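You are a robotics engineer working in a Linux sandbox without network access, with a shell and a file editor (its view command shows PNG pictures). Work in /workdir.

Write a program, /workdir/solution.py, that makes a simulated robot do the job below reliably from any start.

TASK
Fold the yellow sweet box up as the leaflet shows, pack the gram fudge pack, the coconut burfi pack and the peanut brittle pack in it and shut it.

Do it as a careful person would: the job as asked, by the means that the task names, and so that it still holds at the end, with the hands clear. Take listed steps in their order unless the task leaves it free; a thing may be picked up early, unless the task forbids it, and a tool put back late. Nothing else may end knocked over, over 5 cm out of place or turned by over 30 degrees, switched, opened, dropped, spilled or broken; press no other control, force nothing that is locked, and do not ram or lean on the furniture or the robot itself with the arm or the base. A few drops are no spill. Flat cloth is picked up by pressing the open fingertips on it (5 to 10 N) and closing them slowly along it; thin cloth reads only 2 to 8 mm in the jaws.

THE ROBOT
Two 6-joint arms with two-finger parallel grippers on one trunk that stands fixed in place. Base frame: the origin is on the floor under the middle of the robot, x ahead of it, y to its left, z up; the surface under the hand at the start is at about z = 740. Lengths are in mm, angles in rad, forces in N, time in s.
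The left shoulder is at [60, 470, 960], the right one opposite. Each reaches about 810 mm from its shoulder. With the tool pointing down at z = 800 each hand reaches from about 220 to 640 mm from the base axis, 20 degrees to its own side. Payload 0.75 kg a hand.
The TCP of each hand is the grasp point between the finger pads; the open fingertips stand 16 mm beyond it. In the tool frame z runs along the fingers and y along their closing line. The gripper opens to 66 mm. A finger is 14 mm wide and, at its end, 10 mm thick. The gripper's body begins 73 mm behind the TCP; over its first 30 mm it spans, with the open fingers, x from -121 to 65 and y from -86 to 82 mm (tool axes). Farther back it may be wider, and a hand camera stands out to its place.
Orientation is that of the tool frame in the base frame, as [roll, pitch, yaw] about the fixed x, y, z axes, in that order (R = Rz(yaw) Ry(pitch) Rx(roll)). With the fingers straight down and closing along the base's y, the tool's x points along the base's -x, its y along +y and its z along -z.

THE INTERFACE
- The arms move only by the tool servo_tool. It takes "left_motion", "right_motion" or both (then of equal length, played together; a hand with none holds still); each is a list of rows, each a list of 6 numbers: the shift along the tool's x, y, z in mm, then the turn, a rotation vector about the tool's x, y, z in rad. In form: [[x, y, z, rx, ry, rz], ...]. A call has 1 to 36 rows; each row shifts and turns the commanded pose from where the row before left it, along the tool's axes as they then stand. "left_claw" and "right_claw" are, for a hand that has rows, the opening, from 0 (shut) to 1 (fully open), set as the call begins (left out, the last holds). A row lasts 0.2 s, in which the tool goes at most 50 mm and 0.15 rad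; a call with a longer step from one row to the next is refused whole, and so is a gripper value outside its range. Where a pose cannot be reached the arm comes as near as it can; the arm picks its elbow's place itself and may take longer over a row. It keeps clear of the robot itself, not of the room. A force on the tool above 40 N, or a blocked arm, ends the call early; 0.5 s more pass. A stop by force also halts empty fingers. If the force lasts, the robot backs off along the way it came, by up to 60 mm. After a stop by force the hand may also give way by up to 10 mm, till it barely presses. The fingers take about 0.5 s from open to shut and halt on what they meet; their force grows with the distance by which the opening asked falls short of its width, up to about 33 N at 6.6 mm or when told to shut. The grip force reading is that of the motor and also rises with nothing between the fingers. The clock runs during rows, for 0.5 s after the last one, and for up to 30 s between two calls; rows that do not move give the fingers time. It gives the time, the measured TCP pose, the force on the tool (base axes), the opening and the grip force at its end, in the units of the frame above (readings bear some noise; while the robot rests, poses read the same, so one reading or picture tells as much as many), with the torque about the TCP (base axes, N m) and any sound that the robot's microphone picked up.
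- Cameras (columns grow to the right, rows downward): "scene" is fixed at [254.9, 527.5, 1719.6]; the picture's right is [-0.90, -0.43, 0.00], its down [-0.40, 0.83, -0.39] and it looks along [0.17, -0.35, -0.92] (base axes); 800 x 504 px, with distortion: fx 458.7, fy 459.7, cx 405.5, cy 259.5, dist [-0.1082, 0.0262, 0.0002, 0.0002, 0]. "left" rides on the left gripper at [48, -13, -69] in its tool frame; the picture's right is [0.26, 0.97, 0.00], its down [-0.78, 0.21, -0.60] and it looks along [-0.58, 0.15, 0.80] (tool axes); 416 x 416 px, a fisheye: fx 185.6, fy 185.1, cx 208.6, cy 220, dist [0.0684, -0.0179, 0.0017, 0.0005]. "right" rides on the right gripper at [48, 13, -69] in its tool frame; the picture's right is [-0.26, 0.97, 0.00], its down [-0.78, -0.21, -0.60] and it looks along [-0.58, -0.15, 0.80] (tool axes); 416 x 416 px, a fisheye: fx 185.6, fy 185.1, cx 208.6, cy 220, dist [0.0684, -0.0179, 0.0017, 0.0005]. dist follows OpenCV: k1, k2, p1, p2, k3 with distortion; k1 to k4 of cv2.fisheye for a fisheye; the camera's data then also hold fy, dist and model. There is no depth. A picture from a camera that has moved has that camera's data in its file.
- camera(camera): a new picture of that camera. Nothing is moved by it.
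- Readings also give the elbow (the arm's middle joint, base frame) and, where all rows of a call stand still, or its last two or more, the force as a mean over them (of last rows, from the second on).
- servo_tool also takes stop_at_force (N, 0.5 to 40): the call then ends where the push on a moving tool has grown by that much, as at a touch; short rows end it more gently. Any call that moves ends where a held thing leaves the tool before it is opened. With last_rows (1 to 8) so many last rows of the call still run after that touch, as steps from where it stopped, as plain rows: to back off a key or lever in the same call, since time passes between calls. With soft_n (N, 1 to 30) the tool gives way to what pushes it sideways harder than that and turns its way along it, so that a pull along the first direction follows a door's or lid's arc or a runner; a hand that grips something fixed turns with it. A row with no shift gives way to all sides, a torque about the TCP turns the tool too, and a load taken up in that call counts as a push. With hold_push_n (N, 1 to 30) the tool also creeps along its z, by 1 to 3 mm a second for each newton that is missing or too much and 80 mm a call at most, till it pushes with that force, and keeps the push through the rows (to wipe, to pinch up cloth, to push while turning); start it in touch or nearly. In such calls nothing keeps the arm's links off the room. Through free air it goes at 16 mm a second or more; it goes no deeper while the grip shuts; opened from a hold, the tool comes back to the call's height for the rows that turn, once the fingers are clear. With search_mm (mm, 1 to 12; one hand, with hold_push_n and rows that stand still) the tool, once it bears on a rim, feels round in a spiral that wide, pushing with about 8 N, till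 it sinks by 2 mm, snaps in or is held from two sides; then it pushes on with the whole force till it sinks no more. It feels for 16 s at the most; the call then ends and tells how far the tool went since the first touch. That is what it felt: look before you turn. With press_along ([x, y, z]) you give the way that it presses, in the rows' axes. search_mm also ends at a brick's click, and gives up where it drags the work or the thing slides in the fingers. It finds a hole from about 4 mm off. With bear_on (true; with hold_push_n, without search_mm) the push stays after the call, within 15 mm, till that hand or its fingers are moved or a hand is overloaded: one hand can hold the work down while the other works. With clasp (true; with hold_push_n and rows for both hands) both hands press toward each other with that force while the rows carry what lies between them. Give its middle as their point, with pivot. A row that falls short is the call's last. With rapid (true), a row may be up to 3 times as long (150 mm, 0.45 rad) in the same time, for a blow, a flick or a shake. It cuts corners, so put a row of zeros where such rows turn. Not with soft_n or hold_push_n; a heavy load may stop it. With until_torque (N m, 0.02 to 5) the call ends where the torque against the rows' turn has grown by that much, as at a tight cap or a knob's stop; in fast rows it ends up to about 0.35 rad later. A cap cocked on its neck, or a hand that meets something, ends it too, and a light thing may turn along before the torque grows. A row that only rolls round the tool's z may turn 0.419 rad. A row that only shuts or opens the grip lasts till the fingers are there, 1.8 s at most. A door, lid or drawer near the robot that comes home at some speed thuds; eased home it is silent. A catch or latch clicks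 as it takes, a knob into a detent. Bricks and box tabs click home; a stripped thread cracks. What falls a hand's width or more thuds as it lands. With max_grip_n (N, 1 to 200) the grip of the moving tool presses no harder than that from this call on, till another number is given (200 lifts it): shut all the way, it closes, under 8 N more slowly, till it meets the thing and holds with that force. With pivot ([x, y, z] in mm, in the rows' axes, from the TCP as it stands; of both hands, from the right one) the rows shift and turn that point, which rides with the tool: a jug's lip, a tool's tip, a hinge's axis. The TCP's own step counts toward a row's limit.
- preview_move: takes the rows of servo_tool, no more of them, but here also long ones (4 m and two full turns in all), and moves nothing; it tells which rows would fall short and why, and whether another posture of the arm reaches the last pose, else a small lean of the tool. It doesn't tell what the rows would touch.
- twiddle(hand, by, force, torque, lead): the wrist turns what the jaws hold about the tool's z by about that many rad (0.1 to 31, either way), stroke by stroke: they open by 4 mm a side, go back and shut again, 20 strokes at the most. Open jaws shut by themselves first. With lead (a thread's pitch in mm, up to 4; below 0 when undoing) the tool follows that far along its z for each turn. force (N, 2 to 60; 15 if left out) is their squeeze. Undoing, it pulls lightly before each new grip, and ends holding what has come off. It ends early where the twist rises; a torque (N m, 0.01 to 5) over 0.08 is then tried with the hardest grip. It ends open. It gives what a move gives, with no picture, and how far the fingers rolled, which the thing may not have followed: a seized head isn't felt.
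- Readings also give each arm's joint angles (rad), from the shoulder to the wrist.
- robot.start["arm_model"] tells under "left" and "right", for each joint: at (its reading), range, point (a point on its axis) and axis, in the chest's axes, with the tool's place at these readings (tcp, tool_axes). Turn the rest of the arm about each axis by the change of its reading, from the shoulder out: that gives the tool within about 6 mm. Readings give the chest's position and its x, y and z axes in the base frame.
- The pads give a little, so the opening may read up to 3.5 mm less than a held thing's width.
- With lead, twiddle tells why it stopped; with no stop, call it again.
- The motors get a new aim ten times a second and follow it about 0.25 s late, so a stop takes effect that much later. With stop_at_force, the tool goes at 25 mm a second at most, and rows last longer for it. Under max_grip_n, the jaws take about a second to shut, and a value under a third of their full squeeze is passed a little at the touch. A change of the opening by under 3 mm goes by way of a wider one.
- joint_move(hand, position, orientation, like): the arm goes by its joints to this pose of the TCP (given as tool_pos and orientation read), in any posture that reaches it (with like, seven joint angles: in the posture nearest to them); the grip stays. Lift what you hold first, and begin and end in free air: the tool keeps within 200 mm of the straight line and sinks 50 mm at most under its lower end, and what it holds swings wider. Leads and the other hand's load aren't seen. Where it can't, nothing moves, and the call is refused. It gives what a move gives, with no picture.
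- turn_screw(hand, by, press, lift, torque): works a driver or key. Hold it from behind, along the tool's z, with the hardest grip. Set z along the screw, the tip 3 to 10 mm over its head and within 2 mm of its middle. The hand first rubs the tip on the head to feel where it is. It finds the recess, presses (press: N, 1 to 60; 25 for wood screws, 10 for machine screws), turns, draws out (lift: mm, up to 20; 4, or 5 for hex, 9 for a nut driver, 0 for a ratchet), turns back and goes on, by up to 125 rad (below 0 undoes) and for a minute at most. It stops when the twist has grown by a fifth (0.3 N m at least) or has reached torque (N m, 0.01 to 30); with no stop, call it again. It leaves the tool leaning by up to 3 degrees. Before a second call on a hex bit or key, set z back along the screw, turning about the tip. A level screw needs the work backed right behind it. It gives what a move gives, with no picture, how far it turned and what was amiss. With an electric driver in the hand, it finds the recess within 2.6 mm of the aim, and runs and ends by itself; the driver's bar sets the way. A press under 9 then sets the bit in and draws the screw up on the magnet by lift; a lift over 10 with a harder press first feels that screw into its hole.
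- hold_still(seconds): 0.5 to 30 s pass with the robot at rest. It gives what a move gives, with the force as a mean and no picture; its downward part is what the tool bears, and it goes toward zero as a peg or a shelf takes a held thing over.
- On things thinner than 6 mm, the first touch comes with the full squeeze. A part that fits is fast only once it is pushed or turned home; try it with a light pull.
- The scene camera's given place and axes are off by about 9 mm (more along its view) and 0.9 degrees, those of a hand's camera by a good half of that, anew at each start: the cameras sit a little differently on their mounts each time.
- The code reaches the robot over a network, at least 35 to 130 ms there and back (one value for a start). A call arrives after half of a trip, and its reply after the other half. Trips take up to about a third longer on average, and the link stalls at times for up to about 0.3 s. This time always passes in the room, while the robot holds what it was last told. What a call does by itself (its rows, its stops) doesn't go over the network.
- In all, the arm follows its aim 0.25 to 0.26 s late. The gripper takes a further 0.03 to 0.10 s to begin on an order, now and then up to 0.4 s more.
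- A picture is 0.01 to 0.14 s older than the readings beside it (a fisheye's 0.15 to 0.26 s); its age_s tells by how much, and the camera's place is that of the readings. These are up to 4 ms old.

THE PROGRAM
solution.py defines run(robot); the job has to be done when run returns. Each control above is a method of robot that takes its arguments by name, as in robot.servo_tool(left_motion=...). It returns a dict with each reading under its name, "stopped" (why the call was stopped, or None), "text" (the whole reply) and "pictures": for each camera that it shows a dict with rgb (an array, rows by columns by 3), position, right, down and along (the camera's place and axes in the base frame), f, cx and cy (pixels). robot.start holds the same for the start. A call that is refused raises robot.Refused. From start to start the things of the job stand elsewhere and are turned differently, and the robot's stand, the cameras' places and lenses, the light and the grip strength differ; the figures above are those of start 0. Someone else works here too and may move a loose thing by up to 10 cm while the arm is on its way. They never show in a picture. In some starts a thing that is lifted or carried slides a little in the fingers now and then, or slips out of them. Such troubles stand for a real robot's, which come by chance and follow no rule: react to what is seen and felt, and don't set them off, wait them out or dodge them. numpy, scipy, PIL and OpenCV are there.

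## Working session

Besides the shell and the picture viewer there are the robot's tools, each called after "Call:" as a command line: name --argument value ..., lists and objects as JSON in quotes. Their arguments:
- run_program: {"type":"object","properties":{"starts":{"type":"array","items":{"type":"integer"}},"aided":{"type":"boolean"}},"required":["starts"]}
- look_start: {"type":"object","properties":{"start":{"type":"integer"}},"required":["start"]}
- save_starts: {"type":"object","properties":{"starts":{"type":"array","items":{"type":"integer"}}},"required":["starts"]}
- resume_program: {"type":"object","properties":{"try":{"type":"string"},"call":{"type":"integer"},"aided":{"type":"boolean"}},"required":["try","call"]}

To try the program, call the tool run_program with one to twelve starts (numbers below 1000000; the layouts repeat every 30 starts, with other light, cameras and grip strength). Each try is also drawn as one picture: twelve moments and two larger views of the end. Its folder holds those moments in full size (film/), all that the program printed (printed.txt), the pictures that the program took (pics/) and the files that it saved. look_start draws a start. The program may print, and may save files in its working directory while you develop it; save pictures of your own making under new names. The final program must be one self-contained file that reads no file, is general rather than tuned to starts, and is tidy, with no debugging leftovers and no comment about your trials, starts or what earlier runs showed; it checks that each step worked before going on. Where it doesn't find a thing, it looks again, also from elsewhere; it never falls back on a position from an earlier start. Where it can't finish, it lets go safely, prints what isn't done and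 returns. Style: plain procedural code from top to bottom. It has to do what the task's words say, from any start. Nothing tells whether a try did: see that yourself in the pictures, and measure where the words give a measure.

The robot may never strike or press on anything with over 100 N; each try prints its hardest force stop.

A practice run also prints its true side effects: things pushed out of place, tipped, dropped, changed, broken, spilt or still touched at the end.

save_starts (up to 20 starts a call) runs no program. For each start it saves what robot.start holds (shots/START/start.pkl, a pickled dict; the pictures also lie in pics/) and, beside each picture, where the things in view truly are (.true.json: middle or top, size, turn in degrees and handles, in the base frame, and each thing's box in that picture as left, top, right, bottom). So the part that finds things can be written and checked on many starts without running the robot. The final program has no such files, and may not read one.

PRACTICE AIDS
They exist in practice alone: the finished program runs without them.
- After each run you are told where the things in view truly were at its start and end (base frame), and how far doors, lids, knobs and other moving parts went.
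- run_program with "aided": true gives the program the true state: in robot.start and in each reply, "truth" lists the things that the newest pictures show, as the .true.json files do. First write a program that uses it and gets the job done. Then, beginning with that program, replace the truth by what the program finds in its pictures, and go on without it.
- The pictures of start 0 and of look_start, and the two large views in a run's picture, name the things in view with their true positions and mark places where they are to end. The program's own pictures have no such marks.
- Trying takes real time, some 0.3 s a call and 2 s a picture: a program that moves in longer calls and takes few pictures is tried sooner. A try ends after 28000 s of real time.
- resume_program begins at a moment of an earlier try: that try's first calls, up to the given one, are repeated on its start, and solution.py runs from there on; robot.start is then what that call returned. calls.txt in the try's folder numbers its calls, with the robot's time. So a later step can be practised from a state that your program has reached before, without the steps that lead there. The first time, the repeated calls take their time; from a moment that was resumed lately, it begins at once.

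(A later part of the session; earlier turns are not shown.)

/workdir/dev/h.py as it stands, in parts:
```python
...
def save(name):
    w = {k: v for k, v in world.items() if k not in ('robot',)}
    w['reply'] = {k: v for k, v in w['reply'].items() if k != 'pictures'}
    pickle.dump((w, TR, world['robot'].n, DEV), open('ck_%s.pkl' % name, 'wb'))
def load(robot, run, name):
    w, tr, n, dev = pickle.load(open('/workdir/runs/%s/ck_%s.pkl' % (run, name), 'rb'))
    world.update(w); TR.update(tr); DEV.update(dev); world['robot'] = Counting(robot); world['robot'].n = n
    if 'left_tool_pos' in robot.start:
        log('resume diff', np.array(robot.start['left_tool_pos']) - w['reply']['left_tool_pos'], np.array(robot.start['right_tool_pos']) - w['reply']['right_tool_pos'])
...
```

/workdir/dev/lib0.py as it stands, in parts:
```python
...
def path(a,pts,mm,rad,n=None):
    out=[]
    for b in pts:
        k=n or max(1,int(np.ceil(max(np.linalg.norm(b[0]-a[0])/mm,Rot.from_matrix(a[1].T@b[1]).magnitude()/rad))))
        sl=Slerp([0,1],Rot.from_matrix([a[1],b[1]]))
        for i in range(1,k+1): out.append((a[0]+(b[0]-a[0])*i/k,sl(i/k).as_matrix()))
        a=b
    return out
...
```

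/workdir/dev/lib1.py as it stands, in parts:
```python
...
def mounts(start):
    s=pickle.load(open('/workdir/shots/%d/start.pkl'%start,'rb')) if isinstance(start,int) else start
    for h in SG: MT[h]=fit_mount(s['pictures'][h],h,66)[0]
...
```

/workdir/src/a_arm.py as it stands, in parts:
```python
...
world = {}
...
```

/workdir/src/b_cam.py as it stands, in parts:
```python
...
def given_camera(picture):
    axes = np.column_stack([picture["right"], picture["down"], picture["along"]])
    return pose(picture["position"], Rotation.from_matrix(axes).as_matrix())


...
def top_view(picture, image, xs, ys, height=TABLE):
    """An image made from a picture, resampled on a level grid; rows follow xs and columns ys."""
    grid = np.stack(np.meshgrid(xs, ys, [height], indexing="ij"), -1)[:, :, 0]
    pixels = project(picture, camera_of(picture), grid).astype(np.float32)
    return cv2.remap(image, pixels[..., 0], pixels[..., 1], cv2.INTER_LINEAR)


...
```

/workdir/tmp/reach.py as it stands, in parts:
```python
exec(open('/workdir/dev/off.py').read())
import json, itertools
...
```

```bash
cd /workdir; F='s/ b=[0-9]+ / /; s/lfe=.*//; s/ miss \[[^]]*\]//'; for r in "060_start21 444 462" "060_start21 503 520" "060_start21 561 581"; do echo $r; ./tr $r 200 | grep -v " r recover" | sed -E "$F"; done; grep -v "^  pack" runs/060_start10/log.txt | tail -22 | cut -c1-150
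```

```text
060_start21 444 462
444 l recover 6 tip [-83.6 -28.2 52.2] F [-2.9 9.9 -6.3] g 34.1 f=91 lo=90 lt=72 li=57 
445 l roll_side 2 tip [-84. -27.2 48.5] F [-3. 9.6 -3.7] g 30.3 f=91 lo=90 lt=78 li=62 
446 l roll_side 2 tip [-84.9 -27.5 43.8] F [-1.9 -0.3 0.5] g 26.9 f=91 lo=90 lt=85 li=64 
447 l roll_side 2 tip [-89.1 -26. 41.] F [1.9 4.6 -0.4] g 21.2 f=91 lo=89 lt=93 li=66 
448 l recover 6 tip [-86.6 -27.5 40.7] F [-2. -6.6 6.] g 24.1 f=91 lo=90 lt=94 li=62 
449 l roll_side 1 tip [-89.6 -27.1 42.3] F [-0. -7.1 4.3] g 17.7 f=91 lo=90 lt=93 li=71 
450 l roll_side 13 tip [-91.3 -27.2 41.7] F [7.3 5.2 -1.3] g 17.6 f=91 lo=89 lt=92 li=74 
451 l press 4 tip [-91.6 -27.8 41.7] F [8. 6.5 10.4] g 17.3 f=91 lo=89 lt=92 li=74 
452 l roll_side 1 tip [-91.6 -27.8 41.7] F [5.1 4. 10.9] g 17.3 f=91 lo=89 lt=92 li=74 
453 l press 3 tip [-91.7 -29.3 41.2] F [7.1 8.9 13.] g 17.7 f=91 lo=89 lt=92 li=74 
454 l roll_side 1 tip [-91.6 -29.4 41.1] F [7.3 6.7 20.5] g 17.4 f=91 lo=89 lt=92 li=74 
455 l press 3 tip [-91.5 -30.1 40.2] F [7. 6.5 19.7] g 17.4 f=91 lo=89 lt=92 li=74 
456 l roll_side 3 tip [-90.9 -30.4 34.4] F [8.1 2. 26.5] g 18.8 f=91 lo=89 lt=91 li=75 
457 l press 2 tip [-90.8 -30.4 34.2] F [6.9 2.6 26.5] g 19.0 f=91 lo=89 lt=91 li=75 
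458 l roll_side 3 tip [-90.9 -30.1 26.] F [7.7 -1.5 25.4] g 21.3 f=89 lo=89 lt=88 li=80 
459 l press 7 tip [-94.4 -23.5 28.7] F [0.4 -4.7 -0.2] g 11.4 f=89 lo=90 lt=70 li=107 
460 l set_grip 3 tip [-94.7 -23.6 28.7] F [1. -0.7 -0.5] g 36.0 f=89 lo=89 lt=72 li=92 
461 l roll_side 4 tip [-93.7 -58.5 116.7] F [0.5 9. -4.6] g 35.9 f=87 lo=52 lt=54 li=56 
060_start21 503 520
503 l roll_side 2 tip [-84.8 -27. 48.6] F [-4.4 -1.5 -1.9] g 25.6 f=86 lo=91 lt=71 li=77 
504 l roll_side 2 tip [-89.5 -25.8 46.3] F [1.9 1.5 0.1] g 20.8 f=86 lo=89 lt=74 li=84 
505 l recover 6 tip [-87.3 -28. 41.8] F [-4.2 -7.4 6.8] g 20.7 f=86 lo=90 lt=78 li=82 
506 l roll_side 1 tip [-90.9 -27.9 42.4] F [-0.2 1.8 0.4] g 14.6 f=86 lo=90 lt=78 li=92 
507 l recover 3 tip [-90.8 -27.7 42.2] F [-3.2 -7.9 7.6] g 15.0 f=86 lo=90 lt=78 li=92 
508 l roll_side 13 tip [-91.7 -26.8 42.] F [1.6 4.3 4.2] g 13.9 f=86 lo=90 lt=76 li=95 
509 l press 4 tip [-91.8 -28.8 41.3] F [2.9 3. 13.5] g 13.1 f=86 lo=90 lt=76 li=95 
510 l roll_side 1 tip [-91.8 -28.7 41.2] F [1.9 2.7 16.7] g 13.2 f=86 lo=90 lt=76 li=96 
511 l press 3 tip [-91.6 -30.8 39.7] F [1.1 4.5 15.6] g 13.7 f=86 lo=90 lt=76 li=96 
512 l roll_side 1 tip [-91.8 -31.5 37.9] F [3.4 4.1 20.5] g 14.3 f=86 lo=90 lt=76 li=96 
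513 l press 3 tip [-91.6 -32.1 36.5] F [3.3 7.6 19.9] g 14.4 f=86 lo=90 lt=76 li=96 
514 l roll_side 3 tip [-91.4 -33. 29.2] F [3.8 2.8 19.8] g 15.3 f=86 lo=90 lt=75 li=97 
515 l press 2 tip [-91.5 -33.6 28.5] F [3.9 3.6 20.] g 15.2 f=86 lo=90 lt=75 li=97 
516 l roll_side 3 tip [-92.4 -34.6 19.9] F [3.1 0.8 24.4] g 14.7 f=86 lo=90 lt=72 li=103 
517 l press 7 tip [-92.9 -28.7 22.] F [-1.2 -4.4 0.1] g 13.5 f=86 lo=90 lt=71 li=105 
518 l set_grip 3 tip [-92.7 -25.6 24.9] F [1.2 -2.2 -2.4] g 36.4 f=88 lo=89 lt=71 li=92 
519 l roll_side 4 tip [-89.7 -59.7 114.4] F [0.7 9.4 -3.9] g 36.2 f=88 lo=52 lt=53 li=59 
060_start21 561 581
561 l roll_side 2 tip [-84.3 -28.5 54.3] F [0.4 -3.1 2.3] g 33.6 f=87 lo=88 lt=63 li=68 
562 l recover 6 tip [-83.1 -28.4 48.2] F [-4.2 9.4 -4.9] g 29.9 f=87 lo=90 lt=68 li=75 
563 l roll_side 2 tip [-84.6 -27.3 44.8] F [-4. 2.8 -3.7] g 25.5 f=87 lo=90 lt=72 li=80 
564 l roll_side 2 tip [-88.2 -27. 42.7] F [1.4 2.2 -0.6] g 22.6 f=87 lo=89 lt=75 li=83 
565 l recover 6 tip [-87. -28.7 40.3] F [-4.3 -6.6 6.4] g 20.7 f=87 lo=90 lt=77 li=84 
566 l roll_side 1 tip [-90.8 -28.1 41.5] F [0.4 2.6 0.5] g 14.0 f=87 lo=90 lt=74 li=98 
567 l recover 3 tip [-91. -28.3 40.6] F [-0.6 -6.7 4.3] g 14.1 f=87 lo=90 lt=74 li=98 
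568 l roll_side 13 tip [-93.4 -27.6 40.4] F [1.9 5. -1.9] g 8.8 f=87 lo=90 lt=70 li=109 
569 l press 4 tip [-94.2 -28.3 40.3] F [2.1 2.7 12.8] g 7.8 f=87 lo=90 lt=71 li=109 
570 l roll_side 1 tip [-94.2 -28.4 40.3] F [2.4 2.3 14.1] g 7.8 f=87 lo=90 lt=71 li=109 
571 l press 3 tip [-94.2 -28.7 40.1] F [3. 7.1 18.5] g 7.9 f=87 lo=90 lt=72 li=108 
572 l roll_side 1 tip [-94.2 -28.9 40.1] F [2.8 0.2 23.7] g 7.9 f=87 lo=90 lt=72 li=108 
573 l press 3 tip [-94.2 -29. 40.] F [2.1 5.4 24.6] g 8.0 f=87 lo=90 lt=74 li=106 
574 l roll_side 3 tip [-93.7 -28.6 38.7] F [3.7 -4.9 37.4] g 8.0 f=87 lo=90 lt=84 li=97 
575 l press 2 tip [-93.7 -28.5 38.5] F [3.6 -3.8 36.3] g 8.0 f=87 lo=90 lt=84 li=96 
576 l roll_side 3 tip [-93.7 -27.7 34.4] F [-0.7 0.4 2.7] g 8.0 f=87 lo=90 lt=84 li=96 
578 l press 2 tip [-93.6 -27.7 34.6] F [-0. 0.6 -0.8] g 7.9 f=87 lo=90 lt=84 li=96 
579 l set_grip 3 tip [-94.1 -27.5 34.8] F [-0.8 0.3 -1.8] g 35.6 f=87 lo=90 lt=84 li=96 
580 l roll_side 4 tip [-90.9 -61.1 128.7] F [1.8 9.5 -4.5] g 35.6 f=87 lo=90 lt=84 li=96 
cal {'left': 9, 'scene': 1, 'right': 6} cpu 6 L [ 0.7  0.2 -0.4  0.6 -0.2 -3. ] R [ 0.   0.3  0.1 -2.3  2.   2.4]
place [264.3 288.5 -78. ] true [264.0, 292.0, 741.0] -77.0
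01 c66 t119  (265 288 -78)  A 0.99 ERR 0 -0 -0
02 c95 t160 slide_toward (314 357 -86)  A 0.99 ERR 0 1 0
03 c109 t178 hold_box (312 353 -85)  A 0.99 ERR 0 0 -0
04 c128 t216 lift_wing (314 350 -86) lw=27 A 0.99 ERR 0 1 -0
05 c145 t250 overfold_back_wall (314 350 -86) lw=8 A 0.99 ERR 1 1 -0
06 c166 t292 lift_wing (317 349 -87) lw=37 A 0.98 ERR 1 1 -0
07 c194 t360 overfold_back_wall (315 349 -87) b=90 lbe=-39 lw=-3 rbe=-40 A 0.99 ERR 1 0 0
08 c225 t407 slide_toward (437 373 -105) b=90 lbe=-40 lw=-4 rbe=-39 A 0.98 ERR 1 1 0
09 c254 t445 slide_toward (453 367 -110) b=90 lbe=-40 lw=-3 rbe=-39 A 0.98 ERR -0 0 0
10 c268 t464 hold_box (452 362 -110) b=90 lbe=-40 lw=-4 rbe=-40 A 0.98 ERR 1 0 0
11 c289 t500 lift_front_wall (457 359 -111) f=23 b=90 lbe=-40 lw=-4 rbe=-39 A 0.98 ERR 0 -0 -0
12 c303 t539 overfold_front_wall (462 357 -112) f=92 b=90 lfe=-24 lbe=-39 lw=-4 rfe=-24 rbe=-39 A 0.98 ERR 0 -1 -0
13 c317 t591 fold_in (456 359 -111) f=91 b=84 lfe=-24 lbe=98 lw=-6 rfe=-24 rbe=-40 A 0.98 ERR 0 0 0
14 c331 t640 fold_in (466 356 -113) f=77 b=87 lfe=94 lbe=98 lw=-6 rfe=-23 rbe=-38 A 0.98 ERR 1 0 0
15 c350 t677 lift_flap (466 356 -113) f=80 b=87 li=29 lfe=94 lbe=98 lw=-6 rfe=-24 rbe=-38 A 0.98 ERR 1 -0 -0
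16 c363 t718 curl_flap (466 356 -113) f=82 b=87 li=34 lfe=94 lbe=98 lw=-6 rfe=-23 rbe=-38 A 0.98 ERR 1 -0 -0 li=34/40
17 c376 t757 curl_flap (466 356 -113) f=81 b=87 li=36 lfe=94 lbe=98 lw=-6 rfe=-24 rbe=-37 A 0.98 ERR 1 -0 -0
18 c389 t798 curl_flap (466 356 -113) f=81 b=87 li=38 lfe=94 lbe=98 lw=-6 rfe=-23 rbe=-38 A 0.98 ERR 1 -0 -0
END c397 t817 f=81 b=86 li=42 lfe=94 lbe=97 lw=-6 rfe=-22 rbe=-39 | box [465, 365, 741] yaw -112 tilt 0
```

```bash
cd /workdir; grep -v "^  pack" runs/060_start3/log.txt | cut -c1-150; ./tr 060_start3 67 125 170 | grep -E "slide|pin" | sed -E 's/ g [0-9.]+ / /'; cat dev/dry.py; cat dev/dryall
```

```text
cal {'right': 6, 'left': 9, 'scene': 1} cpu 6 L [-1.2 -0.3  0.3  2.9  1.5  1.5] R [-0.6 -0.  -0.1  2.2  1.6 -0.6]
place [ 325.3  346.5 -124.2] true [331.0, 346.0, 741.0] -124.0
01 c66 t110  (326 347 -124)  A 0.98 ERR 1 0 0
02 c87 t142 slide_toward (348 310 -123)  A 0.98 ERR 1 0 0
03 c115 t181 slide_toward (349 323 -123)  A 0.98 ERR 1 1 1
04 c136 t213 slide_toward (343 302 -119)  A 0.98 ERR 1 1 0
05 c163 t249 slide_toward (343 316 -120)  A 0.98 ERR 0 1 1
06 c192 t287 slide_toward (344 326 -120)  A 0.98 ERR 0 0 1
END c200 t302  | box [350, 325, 741] yaw -121 tilt 0
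75 l slide 8 tip [16.8 248.6 2.9] miss [1.7 -2.5 0.2] F [-0.8 -17. 10.6] | box [352, 312, 741] yaw -123 tilt 0
76 l slide 4 tip [16.9 251.5 2.7] miss [3.5 -1.9 0.1] F [0.5 -18.7 10.7] | box [353, 310, 741] yaw -123 tilt 0
77 l slide 3 tip [17. 251.5 3.] miss [1.9 0.4 0.4] F [-0.7 16.1 1.4] | box [353, 310, 741] yaw -123 tilt 0
101 l slide 9 tip [-49.3 172.9 3.] miss [-0.1 -0.1 0.5] F [3.1 14.7 0.9] | box [355, 323, 741] yaw -123 tilt 0
101 r slide 9 tip [91.9 106.8 6.6] miss [1.3 -4.4 0.3] F [20.6 -1.7 12.1] | box [355, 323, 741] yaw -123 tilt 0
102 l slide 4 tip [-51.3 172.3 3.] miss [-2.3 -0.7 0.5] F [1.1 9.2 0.7] | box [355, 323, 741] yaw -123 tilt 0
102 r slide 4 tip [90.6 109.3 6.1] miss [1.5 -6.5 -0.1] F [18.5 -2.6 11.5] | box [355, 323, 741] yaw -123 tilt 0
103 l slide 3 tip [-50.9 172.2 3.] miss [-1.7 -0.9 0.5] F [-1.8 3.9 -0.1] | box [355, 322, 741] yaw -123 tilt 0
103 r slide 3 tip [91.1 109.6 6.4] miss [0.5 -1.8 0.2] F [-5.3 -1.2 1.4] | box [355, 322, 741] yaw -123 tilt 0
124 l slide 4 tip [10.2 216.2 2.8] miss [0.4 -2.1 -0.] F [-0.9 -19.3 8.8] | box [348, 302, 741] yaw -119 tilt 0
125 l slide 4 tip [10.3 218.8 2.8] miss [1.1 -1.8 -0.] F [0.1 -19. 8.7] | box [348, 301, 741] yaw -119 tilt 0
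"""kinematic dry run over the layouts: dry.py [starts]"""
import sys, pickle, traceback, glob, collections, numpy as np
src=''.join(open(f).read() for f in sorted(glob.glob('/workdir/src/[a-y]_*.py')))
G={'__name__':'dry'}; exec(compile(src,'solution.py','exec'),G)
globals().update({k:v for k,v in G.items() if k!='__name__'})
L=pickle.load(open('/workdir/tmp/layouts.pkl','rb'))
w0,_,_=pickle.load(open('/workdir/runs/010_start0/ck_cal.pkl','rb'))
SKIP=('run','<module>','<lambda>','repeat','move','fold_box','<dictcomp>')
def where(): return '>'.join([f.name for f in traceback.extract_stack() if f.filename=='solution.py' and f.name not in SKIP][-3:])
def grid(x,y,z): return np.array(np.meshgrid(x,y,z)).reshape(3,-1).T
OPEN={}; REP=collections.defaultdict(dict); S={}
def body(hand):
    sy=-13 if hand=='left' else 13
    return {'rail':grid([-20,20],np.linspace(-86,86,9),[-103,-73]),'fish':grid([40,65],[sy-20,sy,sy+20],[-105,-70]),'d405':grid([-121,-105,-90,-75,-60,-40],[-25,0,25],[-130,-100,-75]),'finger':np.array([(x,y*(OPEN[hand]/2+5+0.3*(16-z)),z) for x in (-7,7) for y in (-1,1) for z in (16,-10,-40)]),'motor':grid([-30,30],[-35,35],[-230,-200,-160,-120])}
DIST=[cv2.distanceTransform(np.uint8(CHART!=i),cv2.DIST_L2,3) for i in range(len(NAMES))]
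def panel_dist(P,poses):
    best=(999,None)
    for i,T in enumerate(poses):
        Q=apply(inverse(T),P); ij=np.clip(Q[:,:2]+350.5,0,699).astype(int)
        best=min(best,(np.hypot(DIST[i][ij[:,0],ij[:,1]],Q[:,2]).min(),NAMES[i]))
    return best
def parts_of(h,q):
    p,el,wr=arm_points(h,q); parts={n:apply(p,v) for n,v in body(h).items()}
    parts['forearm']=np.array([el+(wr-el)*t+d for t in np.linspace(0,1,9) for d in 30*np.vstack([np.eye(3),-np.eye(3)])])
    return parts
def play(paths,grips=None,parts=1,carrying=False,**k):
    OPEN.update(grips or {}); wh=where()
    poses=panel_poses(world['box'],[world['fold'][n] for n in CREASES])
    for h,path in paths.items():
        S['rows']+=len(path)
        for i in list(range(0,len(path),2))+[len(path)-1]:
            q=path[i]; o=[x for x in HANDS if x!=h][0]
            O=np.vstack(list(parts_of(o,paths[o][min(i,len(paths[o])-1)] if o in paths else world['aim'][o]).values()))
            for n,P in parts_of(h,q).items():
                on=np.any([np.all(np.abs(apply(inverse(k),P)[:,:2])<(60,35),1) for k in S['packs'].values()],0) if n!='finger' or 'take' not in wh else 0
                z=(P[:,2]-np.where(P[:,0]<190,833,740+22*on)).min()
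                oo=np.linalg.norm(P[:,None]-O,axis=2).min(); checks=[(n+'/other',oo,25)]
                if n!='finger' or wh.endswith('swing'):
                    d,pn=panel_dist(P,poses); checks+=[(n+'/ground',z,12)]+[(n+'/'+pn,d,10)]*('slide' not in wh and 'carry' not in wh)
                for key,val,lim in checks:
                    if val<lim: r=REP[h[0],wh,key]; r[S['s']]=min(r.get(S['s'],99),round(float(val)))
        q=np.array(path); room=min((q-JOINT_LOW).min(),(JOINT_HIGH-q).min())
        if room<0.03: r=REP[h[0],wh,'room']; r[S['s']]=min(r.get(S['s'],99),round(100*room))
        world['aim'][h]=path[-1]
    return True
def press(hand,force,spot=None):
    world['push'][hand]=np.asarray(force,float)
    if spot is not None: world['spot'][hand]=np.asarray(spot,float)
def observe(**expected):
    worked={named(k.replace('_',' ')):a for k,a in expected.items()}
    if 'overfold_back' in where(): worked['back']=89
    if where().endswith('seat_side'): world['clicks']+=1
    if where().endswith('lift_front_wall'): world['box']=pose((15,0,0))@world['box']@pose(axes=rot_z(np.radians(-3)))
    if len(sys.argv)>2 and sys.argv[2]=='n':
        if where().endswith('fold_in') and facing()>0 and 'left front ear' in worked: worked.update(back=79,front=84)
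        if where().endswith('carry_box') and facing()>0: worked.update({'left wing':80,'right wing':80,'back':89})
    world['fold'].update(worked); S['obs']+=1; S['seq'].append(where().split('>')[-1]+('(%.0f %.0f %.0f)'%(*world['box'][:2,3],yaw_of(world['box'])) if 'slide' in where() or 'carry' in where() else ''))
    return G['look_round'](0)
def survey():
    world['place']=np.array(L[S['s']]['box']); world.update(box=flat_pose(*world['place']),fold=dict.fromkeys(CREASES,0.0),locked=set(CREASES))
    swing("left", downward("left", (370, 380, 1070)))
    play({hand: swing_path(hand, downward(hand, PARK[hand])) for hand in HANDS})
    for hand, count in (("left", 8), ("right", 6)):
        for p in survey_poses(hand, count): swing(hand, p)
        park(hand)
def find_pack(pictures,name,near=None): return S['packs'][name]
def wrap_fn(name,after):
    f=G[name]
    def g(*a,**k):
        r=f(*a,**k); after(r,*a); return r
    G[name]=g
def put(r,name,slot):
    if r: S['packs'][name]=world['box']@flat_pose(50*slot,0,90,10)
def brought(r,name,spot): S['packs'][name]=world['packs'][name]; S['seq'].append('b(%.0f %.0f)'%tuple(world['packs'][name][:2,3]))
wrap_fn('put_in',put); wrap_fn('bring_nearer',brought)
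nop=lambda *a,**k:0
G.update(play=play,observe=observe,survey=survey,settle=nop,press=press,pause=nop,look=nop,add_evidence=nop,holding=lambda h:True,true_pose=aimed_pose,true_joints=lambda h:world['aim'][h],gap=lambda h:2,find_pack=find_pack)
for s in (map(int,sys.argv[1].split(',')) if len(sys.argv)>1 and sys.argv[1]!='all' else L):
    l=L[s]; world.clear(); world.update(mount=w0['mount'],shoulder=l['shoulder'],offset={h:np.zeros(6) for h in HANDS},trim={h:np.zeros(6) for h in HANDS},push={h:np.zeros(3) for h in HANDS},spot={h:np.zeros(3) for h in HANDS},aim=dict(l['q']),pinned={},clicks=0)
    S.update(s=s,rows=0,obs=0,seq=[],packs={n:flat_pose(*p,PACK_HEIGHT) for n,p in l['packs'].items()}); OPEN.update(left=66,right=66)
    try:
        fold_box(); pack_box(); shut_box(); clear_hands(); res='ok'
    except Trouble as e:
        res='TROUBLE %s %s'%(e,[f.name+':'+str(f.lineno) for f in traceback.extract_tb(e.__traceback__) if f.name not in SKIP])
    print(s,res,'rows',S['rows'],'obs',S['obs'],*[x.replace('slide_toward','s').replace('carry_box','c') for x in S['seq'] if '(' in x or sys.argv[2:]==['v']],flush=True)
for k,v in REP.items(): print(*k,'min',min(v.values()),'n',len(v),[s for s in v if v[s]==min(v.values())][:4])
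#!/bin/bash
cd /workdir; export OMP_NUM_THREADS=1 OPENBLAS_NUM_THREADS=1
python3 dev/dry.py ${1:-$(seq -s, 1 15)} $3 > tmp/d1.txt 2>&1 &  python3 dev/dry.py ${2:-$(seq -s, 16 29)} $3 > tmp/d2.txt 2>&1; wait
cat tmp/d1.txt tmp/d2.txt | grep -vFf tmp/d0.txt | sed 's/c(360 210 65) c(400 340 -65)//; s/rows [0-9]* obs [0-9]*//' | cut -c1-250
```

```bash
cd /workdir; ./tr 060_start3 88 110 150 | sed -E 's/ g [0-9.]+ / /'; ./tr 060_start3 150 156 150 | sed -E 's/ g [0-9.]+ / /';  ./tr 060_start3 176 184 150 | sed -E 's/ g [0-9.]+ / /'; ls runs/060_start3 runs/060_start3/film | head -60 | tr '\n' ' '
```

```text
88 r swing 12 tip [151.1 98.8 66.7] miss [-0.6 0.5 7.4] F [13.3 2.1 3.7] | box [353, 310, 741] yaw -123 tilt 0
89 r set_down 3 tip [119.5 94.6 20.3] miss [-0.1 0.3 8.1] F [17.9 2.8 4.1] | box [353, 310, 741] yaw -123 tilt 0
90 r settle 1 tip [118.8 94.5 11.7] miss [-0.9 0.1 -0.4] F [16.4 2.7 3.8] | box [353, 310, 741] yaw -123 tilt 0
91 r set_down 2 tip [118.7 94.5 6.9] miss [-1. 0.1 0.8] F [17.5 3.3 5.4] | box [353, 310, 741] yaw -123 tilt 0
92 r press 3 tip [119. 94.3 6.] miss [-0.7 -0.2 -0.1] F [-12.1 -1.2 9.] | box [353, 309, 741] yaw -123 tilt 0
93 l swing 10 tip [-2.8 190.2 69.2] miss [-2.7 0.1 2.6] F [-0.4 -13.3 1.6] | box [353, 309, 741] yaw -123 tilt 0
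94 l set_down 3 tip [-2.2 190.9 11.9] miss [-2.1 0.9 4.3] F [-0.5 -0.8 4.4] | box [353, 309, 741] yaw -123 tilt 0
95 l settle 1 tip [-1.4 190.7 7.1] miss [-1.4 0.7 -0.5] F [-0.7 2.5 4.7] | box [353, 309, 741] yaw -123 tilt 0
96 l settle 1 tip [0.4 189.3 6.9] miss [0.4 -0.6 -0.7] F [0.3 5.3 -4.1] | box [353, 309, 741] yaw -123 tilt 0
97 l set_down 2 tip [1.2 191.3 2.9] miss [1.1 1.2 1.3] F [0.3 -2.1 6.9] | box [353, 309, 741] yaw -123 tilt 0
98 l press 3 tip [1.1 191.3 2.5] miss [1.1 1.2 0.9] F [0.2 10.6 15.4] | box [353, 309, 741] yaw -123 tilt 0
99 l press 2 tip [-0.9 189.2 2.8] miss [-0.9 -0.8 1.2] F [5. -6.4 7.8] | box [352, 309, 741] yaw -123 tilt 0
100 r press 2 tip [119.6 95.6 6.3] miss [-0.1 1.3 0.3] F [9.6 -0.7 6.4] | box [351, 309, 741] yaw -122 tilt 0
101 l slide 9 tip [-49.3 172.9 3.] miss [-0.1 -0.1 0.5] F [3.1 14.7 0.9] | box [355, 323, 741] yaw -123 tilt 0
101 r slide 9 tip [91.9 106.8 6.6] miss [1.3 -4.4 0.3] F [20.6 -1.7 12.1] | box [355, 323, 741] yaw -123 tilt 0
102 l slide 4 tip [-51.3 172.3 3.] miss [-2.3 -0.7 0.5] F [1.1 9.2 0.7] | box [355, 323, 741] yaw -123 tilt 0
102 r slide 4 tip [90.6 109.3 6.1] miss [1.5 -6.5 -0.1] F [18.5 -2.6 11.5] | box [355, 323, 741] yaw -123 tilt 0
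103 l slide 3 tip [-50.9 172.2 3.] miss [-1.7 -0.9 0.5] F [-1.8 3.9 -0.1] | box [355, 322, 741] yaw -123 tilt 0
103 r slide 3 tip [91.1 109.6 6.4] miss [0.5 -1.8 0.2] F [-5.3 -1.2 1.4] | box [355, 322, 741] yaw -123 tilt 0
104 l press 3 tip [-0.7 192.2 5.2] miss [-0.8 2. 2.7] F [-0.4 -4.5 -3.2] | box [354, 322, 741] yaw -123 tilt 0
105 l let_up 6 tip [-1. 188.7 132.6] miss [-1. -1.2 -4.9] F [-0.3 0.2 -5.4] | box [354, 322, 741] yaw -123 tilt 0
106 r press 3 tip [117.4 94.1 9.9] miss [-2.6 -1.6 3.5] F [1.6 0.3 -3.7] | box [354, 322, 741] yaw -123 tilt 0
107 r let_up 2 tip [130.7 92.8 35.2] miss [-3. -0.8 -0.5] F [-19.4 3.5 -5.9] | box [354, 322, 741] yaw -123 tilt 0
150 l slide 4 tip [-50.9 173.9 2.9] miss [-0.2 -0. 0.5] F [4.1 13.1 2.5] | box [350, 316, 741] yaw -120 tilt 0
150 r slide 4 tip [88.3 108.5 6.4] miss [0.8 -5.5 0.2] F [17.6 -2.7 11.6] | box [350, 316, 741] yaw -120 tilt 0
151 l slide 3 tip [-49.6 173.4 2.9] miss [-0.7 -1.1 0.4] F [0.6 -7.8 3.4] | box [349, 314, 741] yaw -120 tilt 0
151 r slide 3 tip [91. 108.7 6.5] miss [1.7 -0.9 0.3] F [-21.8 -1. -1.6] | box [349, 314, 741] yaw -120 tilt 0
152 l press 3 tip [0.5 188.9 4.4] miss [0.6 -1. 2.] F [0.2 -1.5 -3.6] | box [349, 314, 741] yaw -120 tilt 0
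153 l let_up 6 tip [0.5 188.8 131.1] miss [0.5 -1.1 -6.3] F [0.3 0.8 -5.5] | box [349, 314, 741] yaw -120 tilt 0
154 r press 3 tip [115.4 95.8 15.4] miss [-4.5 -0.3 8.9] F [9.7 -1.7 -1.7] | box [349, 314, 741] yaw -120 tilt 0
155 r let_up 2 tip [130.5 91.8 34.5] miss [-3.1 -1.4 -1.2] F [-19.8 2.1 -5.3] | box [349, 314, 741] yaw -120 tilt 0
176 l press 2 tip [-0. 190.1 2.4] miss [0. -0. 0.8] F [5.8 8. 10.7] | box [348, 313, 741] yaw -120 tilt 0
177 r press 2 tip [121.7 100.8 6.5] miss [1.7 6. 0.4] F [0.1 -0.6 3.] | box [348, 313, 741] yaw -120 tilt 0
178 l slide 6 tip [-31.6 181.8 3.] miss [2.3 0.5 0.6] F [5.1 13.2 2.1] | box [351, 327, 741] yaw -121 tilt 0
178 r slide 6 tip [104.5 102.6 6.4] miss [3.8 -5.9 0.3] F [21.2 -2.4 12.] | box [351, 327, 741] yaw -121 tilt 0
179 l slide 4 tip [-37.1 180.4 2.9] miss [-1. -0.1 0.5] F [4.6 2.4 2.8] | box [351, 327, 741] yaw -121 tilt 0
179 r slide 4 tip [100.3 106.7 6.3] miss [3.6 -7.6 0.3] F [19.8 -3.3 11.] | box [351, 327, 741] yaw -121 tilt 0
180 l slide 3 tip [-35.6 179. 3.1] miss [-1.8 -2.1 0.8] F [0.9 -12. 2.2] | box [350, 325, 741] yaw -121 tilt 0
180 r slide 3 tip [102.7 107.5 6.3] miss [2. -1.1 0.2] F [-20.4 -1.3 -0.4] | box [350, 325, 741] yaw -121 tilt 0
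181 l press 3 tip [0.5 190.9 6.2] miss [0.5 0.8 3.9] F [-1. -3.8 -2.9] | box [350, 325, 741] yaw -121 tilt 0
182 l let_up 6 tip [0.4 190.7 130.5] miss [0.4 0.8 -6.8] F [0.2 0.2 -6.1] | box [350, 325, 741] yaw -121 tilt 0
183 r press 3 tip [119.8 94.8 9.5] miss [-0.2 -0.8 3.3] F [5.6 -0.3 -3.5] | box [350, 325, 741] yaw -121 tilt 0
184 r let_up 2 tip [133.2 92.6 35.1] miss [-0.6 -1.3 -0.5] F [-19.7 2.4 -5.] | box [350, 325, 741] yaw -121 tilt 0
runs/060_start3: cal.pkl calls.txt ck_01.pkl ck_02.pkl ck_03.pkl ck_04.pkl ck_05.pkl ck_06.pkl film film.png log.txt obs_01.pkl obs_02.pkl obs_03.pkl obs_04.pkl obs_05.pkl obs_06.pkl pics pk_01.pkl pk_02.pkl pk_03.pkl printed.txt solution.py trace.txt  runs/060_start3/film: 00_0s.png 01_16s.png 02_39s.png 03_67s.png 04_84s.png 05_102s.png 06_132s.png 07_159s.png 08_187s.png 09_222s.png 10_260s.png 11_302s.png 
```

```bash
cd /workdir; python3 -c "
from PIL import Image
ims=[Image.open('runs/060_start3/film/%s.png'%n) for n in ('06_132s','07_159s','10_260s','11_302s')]
w,h=ims[0].size; print(w,h)
o=Image.new('RGB',(2*w,2*h))
for i,m in enumerate(ims): o.paste(m,((i%2)*w,(i//2)*h))
o.thumbnail((1400,1100)); o.save('tmp/v.png')"; sed -n 99,104p runs/060_start3/calls.txt | cut -c1-200; tail -12 runs/060_start3/printed.txt | cut -c1-300
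```

```text
640 400
99 158.6 s servo_tool
100 159.6 s servo_tool
101 162.0 s servo_tool
102 163.4 s servo_tool
103 164.5 s servo_tool
104 165.7 s servo_tool
Not done: folding the box, packing it, shutting it, because the box could not be slid to where the hands reach it.
```

View /workdir/tmp/v.png

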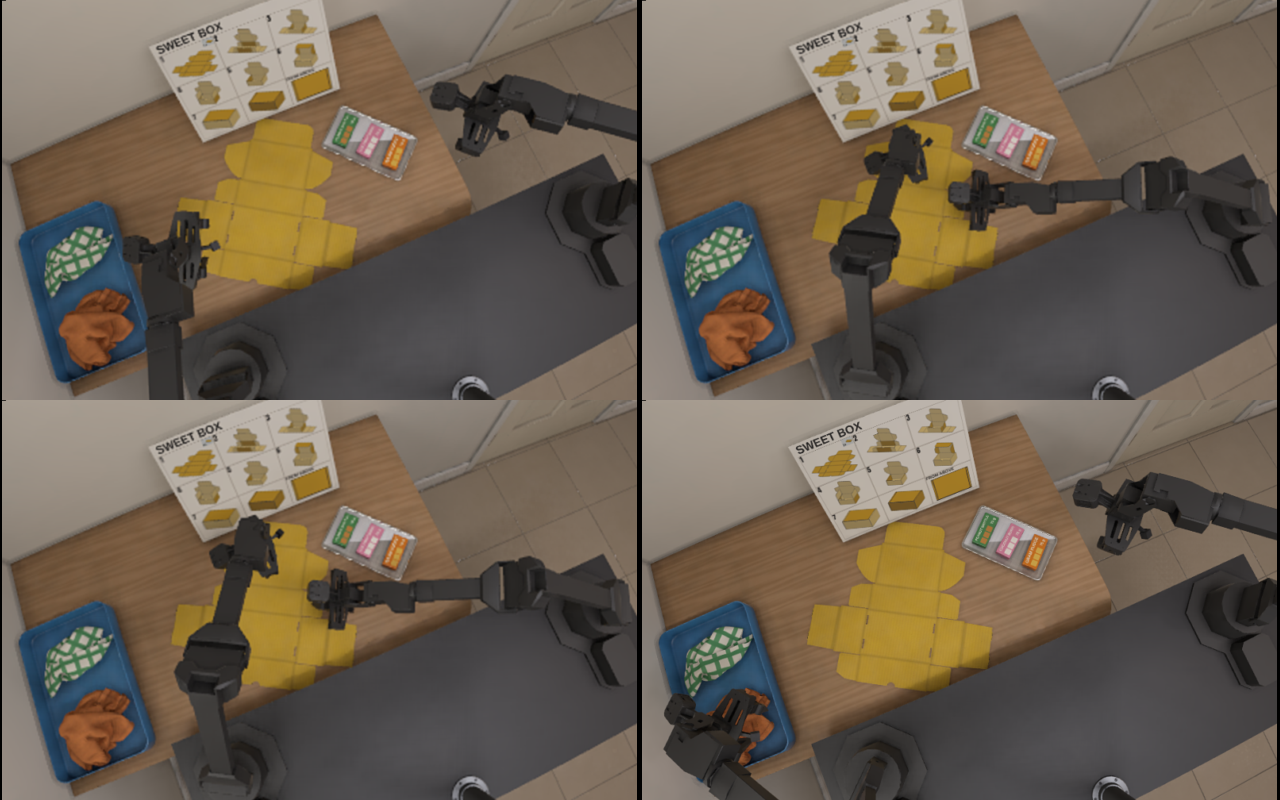

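```bash
cd /workdir; ls shots | wc -l; ls shots/3 shots/3/pics; python3 - <<'E'
import json,glob,pickle,numpy as np
t=json.load(open(glob.glob('shots/3/pics/*scene.true.json')[0]))
for o in (t if isinstance(t,list) else t.get('things',t)):
    if 'box ' not in o['name']: print({k:v for k,v in o.items()})
L=pickle.load(open('tmp/layouts.pkl','rb')); print(L[3].keys())
E
cat src/c_survey.py
```

```text
30
shots/3:
pics
start.pkl

shots/3/pics:
000_left.json
000_left.png
000_left.true.json
000_right.json
000_right.png
000_right.true.json
000_scene.json
000_scene.png
000_scene.true.json
{'name': 'yellow sweet box', 'centre': [331.0, 346.0, 741.0], 'size': [194.0, 122.0, 2.0], 'yaw': -124.0, 'tilt': 0, 'foot_top_z': [740.0, 742.0], 'box': [266, 272, 368, 348]}
{'name': 'gram fudge pack', 'centre': [415.0, -107.0, 753.0], 'size': [95.0, 42.0, 18.0], 'yaw': -46.0, 'tilt': 0, 'foot_top_z': [744.0, 762.0], 'box': [478, 202, 502, 215]}
{'name': 'coconut burfi pack', 'centre': [471.0, -57.0, 753.0], 'size': [95.0, 42.0, 18.0], 'yaw': -51.0, 'tilt': 0, 'foot_top_z': [744.0, 762.0], 'box': [446, 169, 468, 198]}
{'name': 'peanut brittle pack', 'centre': [527.0, -7.0, 753.0], 'size': [95.0, 42.0, 18.0], 'yaw': -47.0, 'tilt': 0, 'foot_top_z': [744.0, 762.0], 'box': [415, 142, 449, 187]}
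{'name': 'small steel tray', 'centre': [471.0, -57.0, 744.0], 'size': [140.0, 240.0, 8.0], 'yaw': -48.0, 'tilt': 0, 'foot_top_z': [740.0, 748.0], 'box': [403, 133, 512, 228]}
dict_keys(['box', 'packs', 'tray', 'q', 'shoulder'])


# ---------------------------------------------------------------- looking round

PARK = {"left": (250, 640, 980), "right": (330, -200, 980)}


def downward(hand, position, tilt=0.0):
    """The tool pose at a position with the fingers down, tilted away from the shoulder."""
    heading = heading_from(hand, position)
    return pose(position, tool_axes(leaning(heading, tilt), leaning(heading + 90, 90)))


def heading_from(hand, point):
    return np.degrees(np.arctan2(*(np.asarray(point)[:2] - world["shoulder"][hand][:2])[::-1]))


def distance_from(hand, point):
    return np.linalg.norm(np.asarray(point)[:2] - world["shoulder"][hand][:2])


def park(hand):
    swing(hand, downward(hand, PARK[hand]), grip=OPENING)


def survey_poses(hand, count):
    """Poses that differ widely in every joint and from which the hand's camera sees the blank."""
    middle = apply(flat_pose(*world["place"]), (0, 40, 0))
    low, high = {"left": ((290, -150, 110), (500, 170, 190)), "right": ((280, -330, 120), (450, -60, 190))}[hand]
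    random, options = np.random.default_rng(0), []
    while len(options) < 150:
        position = random.uniform(low, high) + [0, middle[1], TABLE]
        along = leaning(random.uniform(0, 360), random.uniform(0, 40 if hand == "left" else 50))
        p = pose(position, tool_axes(along, leaning(random.uniform(0, 360), 90)))
        q = joints_for(hand, p)
        tool, _, wrist = arm_points(hand, q)
        camera = p @ world["mount"][hand]
        if (np.allclose(tool, p, atol=0.01) and np.all(q > JOINT_LOW + 0.1) and np.all(q < JOINT_HIGH - 0.1)
                and q[4] > 0.3 and abs(q[3]) < 1.1 and abs(q[5]) < 1.9 and 230 < wrist[0] < 580
                and apply(p, (-121, 0, -100))[0] < 570 and unit(middle - camera[:3, 3]) @ camera[:3, 2] > 0.85):
            options.append(q)
    options, chosen = np.array(options), [world["aim"][hand]]
    spread = options.std(0)
    for _ in range(count):
        distances = np.linalg.norm((options[:, None] - np.array(chosen)) / spread, axis=2).min(1)
        chosen.append(options[distances.argmax()])
    return [forward(hand, q) for q in sorted(chosen[1:], key=lambda q: q[5])]


def search_blank(pictures):
    """Finds the flat blank; where these pictures do not show it, looks from above with the left hand."""
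    for position in (None, (380, 330, 1080), (430, 200, 1080)):
        if position:
            swing("left", downward("left", position))
            pictures = [look("left"), look("scene")]
        *place, score = find_blank(pictures)
        if score > 0.6:
            return np.array(place)
    raise Trouble("the flat box was not found")


def survey():
    """Finds the blank, looks at it from many sides and so learns where hands and cameras truly are."""
    start = {name: prepare(picture, name) for name, picture in world["robot"].start["pictures"].items()}
    world["given"] = {h: inverse(read_pose(h)) @ given_camera(start[h]) for h in HANDS}
    world["given"]["scene"] = given_camera(start["scene"])
    world["mount"], fingers = dict(world["given"]), []
    for hand in HANDS:
        shift, edges = find_fingers(start[hand], world["given"][hand])
        world["mount"][hand] = pose(shift) @ world["given"][hand]
        fingers.append((start[hand], edges))
    for _ in range(3):
        swing("left", downward("left", (370, 380, 1070)))
        pictures = [look("left")]
        play({hand: swing_path(hand, downward(hand, PARK[hand])) for hand in HANDS})
        pictures.append(look("scene"))
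        world["place"] = search_blank(pictures)
        for hand, count in (("left", 8), ("right", 6)):
            for p in survey_poses(hand, count):
                swing(hand, p)
                pictures.append(look(hand))
            park(hand)
        if card_has_moved(pictures[1], look("scene")):
            continue
        fits = calibrate(pictures, fingers)
        if all(fits.count(hand) >= 4 for hand in HANDS):
            world["aim"] = {hand: true_joints(hand) for hand in HANDS}
            world.update(box=flat_pose(*world["place"]), fold=dict.fromkeys(CREASES, 0.0), locked=set(CREASES))
            return
    raise Trouble("the cameras could not be matched with the flat box")


def card_has_moved(before, after):
    """Whether the card has moved between two pictures of the scene camera."""
    votes = [top_view(p, card_votes(p["smooth"]), np.arange(100, 800, 3.0), np.arange(-100, 700, 3.0)) for p in (before, after)]
    return np.sum(cv2.erode(np.uint8(votes[0] * votes[1] < -0.9), np.ones((2, 2)))) > 60
```

```bash
cd /workdir; cat src/b_cam.py | sed -n 1,130p; cat dev/off.py | head -30
```

```text
# ---------------------------------------------------------------- cameras

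def given_camera(picture):
    axes = np.column_stack([picture["right"], picture["down"], picture["along"]])
    return pose(picture["position"], Rotation.from_matrix(axes).as_matrix())


def project(picture, camera, points):
    q = (np.asarray(points, float) - camera[:3, 3]) @ camera[:3, :3]
    k = picture["dist"]
    if picture["model"] == "fisheye":
        radius = np.hypot(q[..., 0], q[..., 1]) + 1e-9
        t = np.minimum(np.arctan2(radius, q[..., 2]), 1.7)
        scale = t * (1 + t ** 2 * (k[0] + t ** 2 * (k[1] + t ** 2 * (k[2] + t ** 2 * k[3])))) / radius
        x, y = q[..., 0] * scale, q[..., 1] * scale
    else:
        depth = np.maximum(q[..., 2], 1e-3)
        a, b = q[..., 0] / depth, q[..., 1] / depth
        r2 = np.minimum(a * a + b * b, 3.0)
        scale = 1 + r2 * (k[0] + r2 * (k[1] + r2 * k[4]))
        x = a * scale + 2 * k[2] * a * b + k[3] * (r2 + 2 * a * a)
        y = b * scale + k[2] * (r2 + 2 * b * b) + 2 * k[3] * a * b
    return np.stack([picture["f"] * x + picture["cx"], picture["fy"] * y + picture["cy"]], -1)


def sample(image, pixels):
    return map_coordinates(image, [pixels[..., 1], pixels[..., 0]], order=1)


def yellowness(rgb):
    """About 1 on the card and 0 on the table, whatever the light."""
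    red, green, blue = np.moveaxis(rgb, -1, 0)
    return np.clip(7 * (2 * green - red - blue) / (red + green + blue + 20), 0, 1) * (green < 1.12 * red)


def card_votes(rgb):
    """1 on the card, -1 on what is clearly not card, 0 on the dark robot."""
    return np.where(yellowness(rgb) > 0.45, 1, np.where(rgb.max(-1) > 80, -1, 0)).astype(np.float32)


def prepare(picture, name):
    """Adds to a picture what the searches need, and the arms' readings at that moment."""
    rgb = cv2.GaussianBlur(picture["rgb"].astype(np.float32), (0, 0), 0.7)
    return dict(picture, name=name, smooth=rgb, bright=rgb.max(-1), yellow=yellowness(rgb),
                joints={h: read_joints(h) for h in HANDS})


def look(name):
    if name in HANDS:
        pause(0.5)
    return prepare(world["robot"].camera(camera=name)["pictures"][name], name)


def camera_of(picture):
    name = picture["name"]
    if name == "scene":
        return world["mount"][name]
    return forward(name, picture["joints"][name] + world["offset"][name]) @ world["mount"][name]


def nudged(p, change):
    return pose(p[:3, 3] + change[:3], rotation(change[3:6]) @ p[:3, :3])


def image_normals(picture, camera, points, tangents, outward):
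    """The pixels of edge points and the edges' outward normals in the picture."""
    pixels = project(picture, camera, points)
    along = project(picture, camera, points + 0.5 * tangents) - pixels
    normals = np.stack([along[:, 1], -along[:, 0]], -1) / (np.linalg.norm(along, axis=1, keepdims=True) + 1e-9)
    sign = ((project(picture, camera, points + 0.5 * outward) - pixels) * normals).sum(1)
    return pixels, normals * np.where(sign < 0, -1, 1)[:, None]


def peaks(response, places):
    """The place and height of each row's maximum, and whether it is a true peak."""
    k = np.clip(response.argmax(1), 1, response.shape[1] - 2)
    a, b, c = (response[np.arange(len(k)), k + d] for d in (-1, 0, 1))
    shift = np.clip(0.5 * (a - c) / (a - 2 * b + c - 1e-9), -1, 1) * (places[1] - places[0])
    return places[k] + shift, b, (b >= a) & (b >= c) & (a > 0) & (c > 0)


def top_view(picture, image, xs, ys, height=TABLE):
    """An image made from a picture, resampled on a level grid; rows follow xs and columns ys."""
    grid = np.stack(np.meshgrid(xs, ys, [height], indexing="ij"), -1)[:, :, 0]
    pixels = project(picture, camera_of(picture), grid).astype(np.float32)
    return cv2.remap(image, pixels[..., 0], pixels[..., 1], cv2.INTER_LINEAR)


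def match_shape(view, xs, ys, corners, yaws):
    """The x, y and yaw at which a flat shape best covers the high values of a top view, and a score up to 1."""
    cell = xs[1] - xs[0]
    half, best = int(np.linalg.norm(corners, axis=1).max() / cell) + 5, (0, 0, 0, -1)
    for yaw in yaws:
        turned = corners @ rot_z(np.radians(yaw))[:2, :2].T / cell + half
        shape = cv2.fillPoly(np.zeros((2 * half + 1, 2 * half + 1), np.float32),
                             [np.round(turned[:, ::-1]).astype(np.int32)], 1)
        template = 2 * shape - cv2.dilate(shape, np.ones((9, 9)))
        scores = cv2.matchTemplate(np.pad(view, half), template, cv2.TM_CCORR) / shape.sum()
        row, column = np.unravel_index(scores.argmax(), scores.shape)
        best = max(best, (xs[row], ys[column], yaw, scores.max()), key=lambda b: b[3])
    return best


def climb(score, state, steps):
    """Changes a state's x, y and yaw in ever smaller steps for as long as the score grows."""
    best = score(state)
    for size in steps:
        moves = [sign * size * axis for axis in np.eye(len(state))[:3] * [[1], [1], [0.5]] for sign in (1, -1)]
        for _ in range(15):
            value, k = max((score(state + move), k) for k, move in enumerate(moves))
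            if value <= best:
                break
            best, state = value, state + moves[k]
    return state


# ---------------------------------------------------------------- calibration

CARD = 1.6
HALF_OUTLINE = np.array([
    (10, -133.2), (94, -133.2), (94, -131.7), (128, -129.5), (151.2, -114.5), (151.2, -66), (151.5, -62.2),
    (169.5, -62.2), (169.5, -59), (245.7, -56), (245.7, -44), (247.6, -43), (247.6, -20), (245.7, -19),
    (245.7, 19), (247.6, 20), (247.6, 43), (245.7, 44), (245.7, 56), (169.5, 59), (169.5, 62.2), (151.5, 62.2),
    (151.2, 66), (151.2, 115), (128, 130), (98, 132), (98, 137), (110, 141.5), (126.5, 153.5), (151.9, 185),
    (151.9, 226), (87.5, 249), (87.5, 254), (83.7, 254), (83.7, 300), (79.5, 310.5), (73.5, 316.5), (63, 321.2),
    (0, 321.2)])
OUTLINE = np.vstack([HALF_OUTLINE, HALF_OUTLINE[-2::-1] * [-1, 1]])

"""offline helpers: exec the sources with a nominal robot"""
import glob, pickle, numpy as np
src=''.join(open(f).read() for f in sorted(glob.glob('/workdir/src/[a-y]_*.py')))
exec(src)
np.set_printoptions(precision=2, suppress=True, linewidth=200)
w,tr,n=pickle.load(open('/workdir/runs/010_start0/ck_cal.pkl','rb')); world.update(w)
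world['fold']={k:0.0 for k in PANELS}
def grid(x,y,z): return np.array(np.meshgrid(x,y,z)).reshape(3,-1).T
def body(hand, g=66):
    sy=-13 if hand=='left' else 13
    pts={'rail':grid([-20,20],np.linspace(-86,86,9),[-103,-73]),'fish':grid([40,65],[sy-20,sy,sy+20],[-105,-70]),'d405':grid([-121,-90,-60],[-25,0,25],[-130,-100,-75]),
         'motor':grid([-30,30],[-35,35],[-230,-200,-160,-120])}
    return pts
def clear(hand,p):
    """lowest height over table / platform of hand parts"""
    out={}
    for k,v in body(hand).items():
        P=apply(p,v); h=P[:,2]-np.where(P[:,0]<190,833,740); out[k]=int(h.min())
    return out
def show(hand, poses, tag=''):
    for p in poses:
        q=joints_for(hand,p); print(tag,'q',q,'tcp',p[:3,3].round(),'room %.2f'%room_in_joints(hand,[p]),clear(hand,p))
world.setdefault('spot',{h:np.zeros(3) for h in HANDS}); world.setdefault('pinned',{})
```

```bash
cd /workdir; cat > dev/tops.py <<'E'
import sys; sys.path.insert(0,'/workdir/dev'); exec(open('/workdir/dev/off.py').read())
from PIL import Image
tiles=[]
xs=np.arange(950,60,-3.0); ys=np.arange(800,-300,-3.0)
for s in map(int,sys.argv[1].split(',')):
    st=pickle.load(open('/workdir/shots/%d/start.pkl'%s,'rb')); p=dict(st['pictures']['scene'],name='scene')
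    world['mount']['scene']=given_camera(p)
    v=np.ascontiguousarray(top_view(p,p['rgb'],xs,ys))
    for x in (600,700,800): v[int((950-x)/3),::3]=(255,0,0)
    for y in (0,300,600): v[::3,int((800-y)/3)]=(0,0,255)
    cv2.putText(v,str(s),(5,20),0,0.7,(255,255,0),2); tiles.append(v)
while len(tiles)%4: tiles.append(tiles[0]*0)
Image.fromarray(np.vstack([np.hstack(tiles[i:i+4]) for i in range(0,len(tiles),4)])).save('/workdir/tmp/v.png')
E
python3 dev/tops.py 0,1,2,3,4,10,11,18,21,25,27,13
```

```text
(no output)
```

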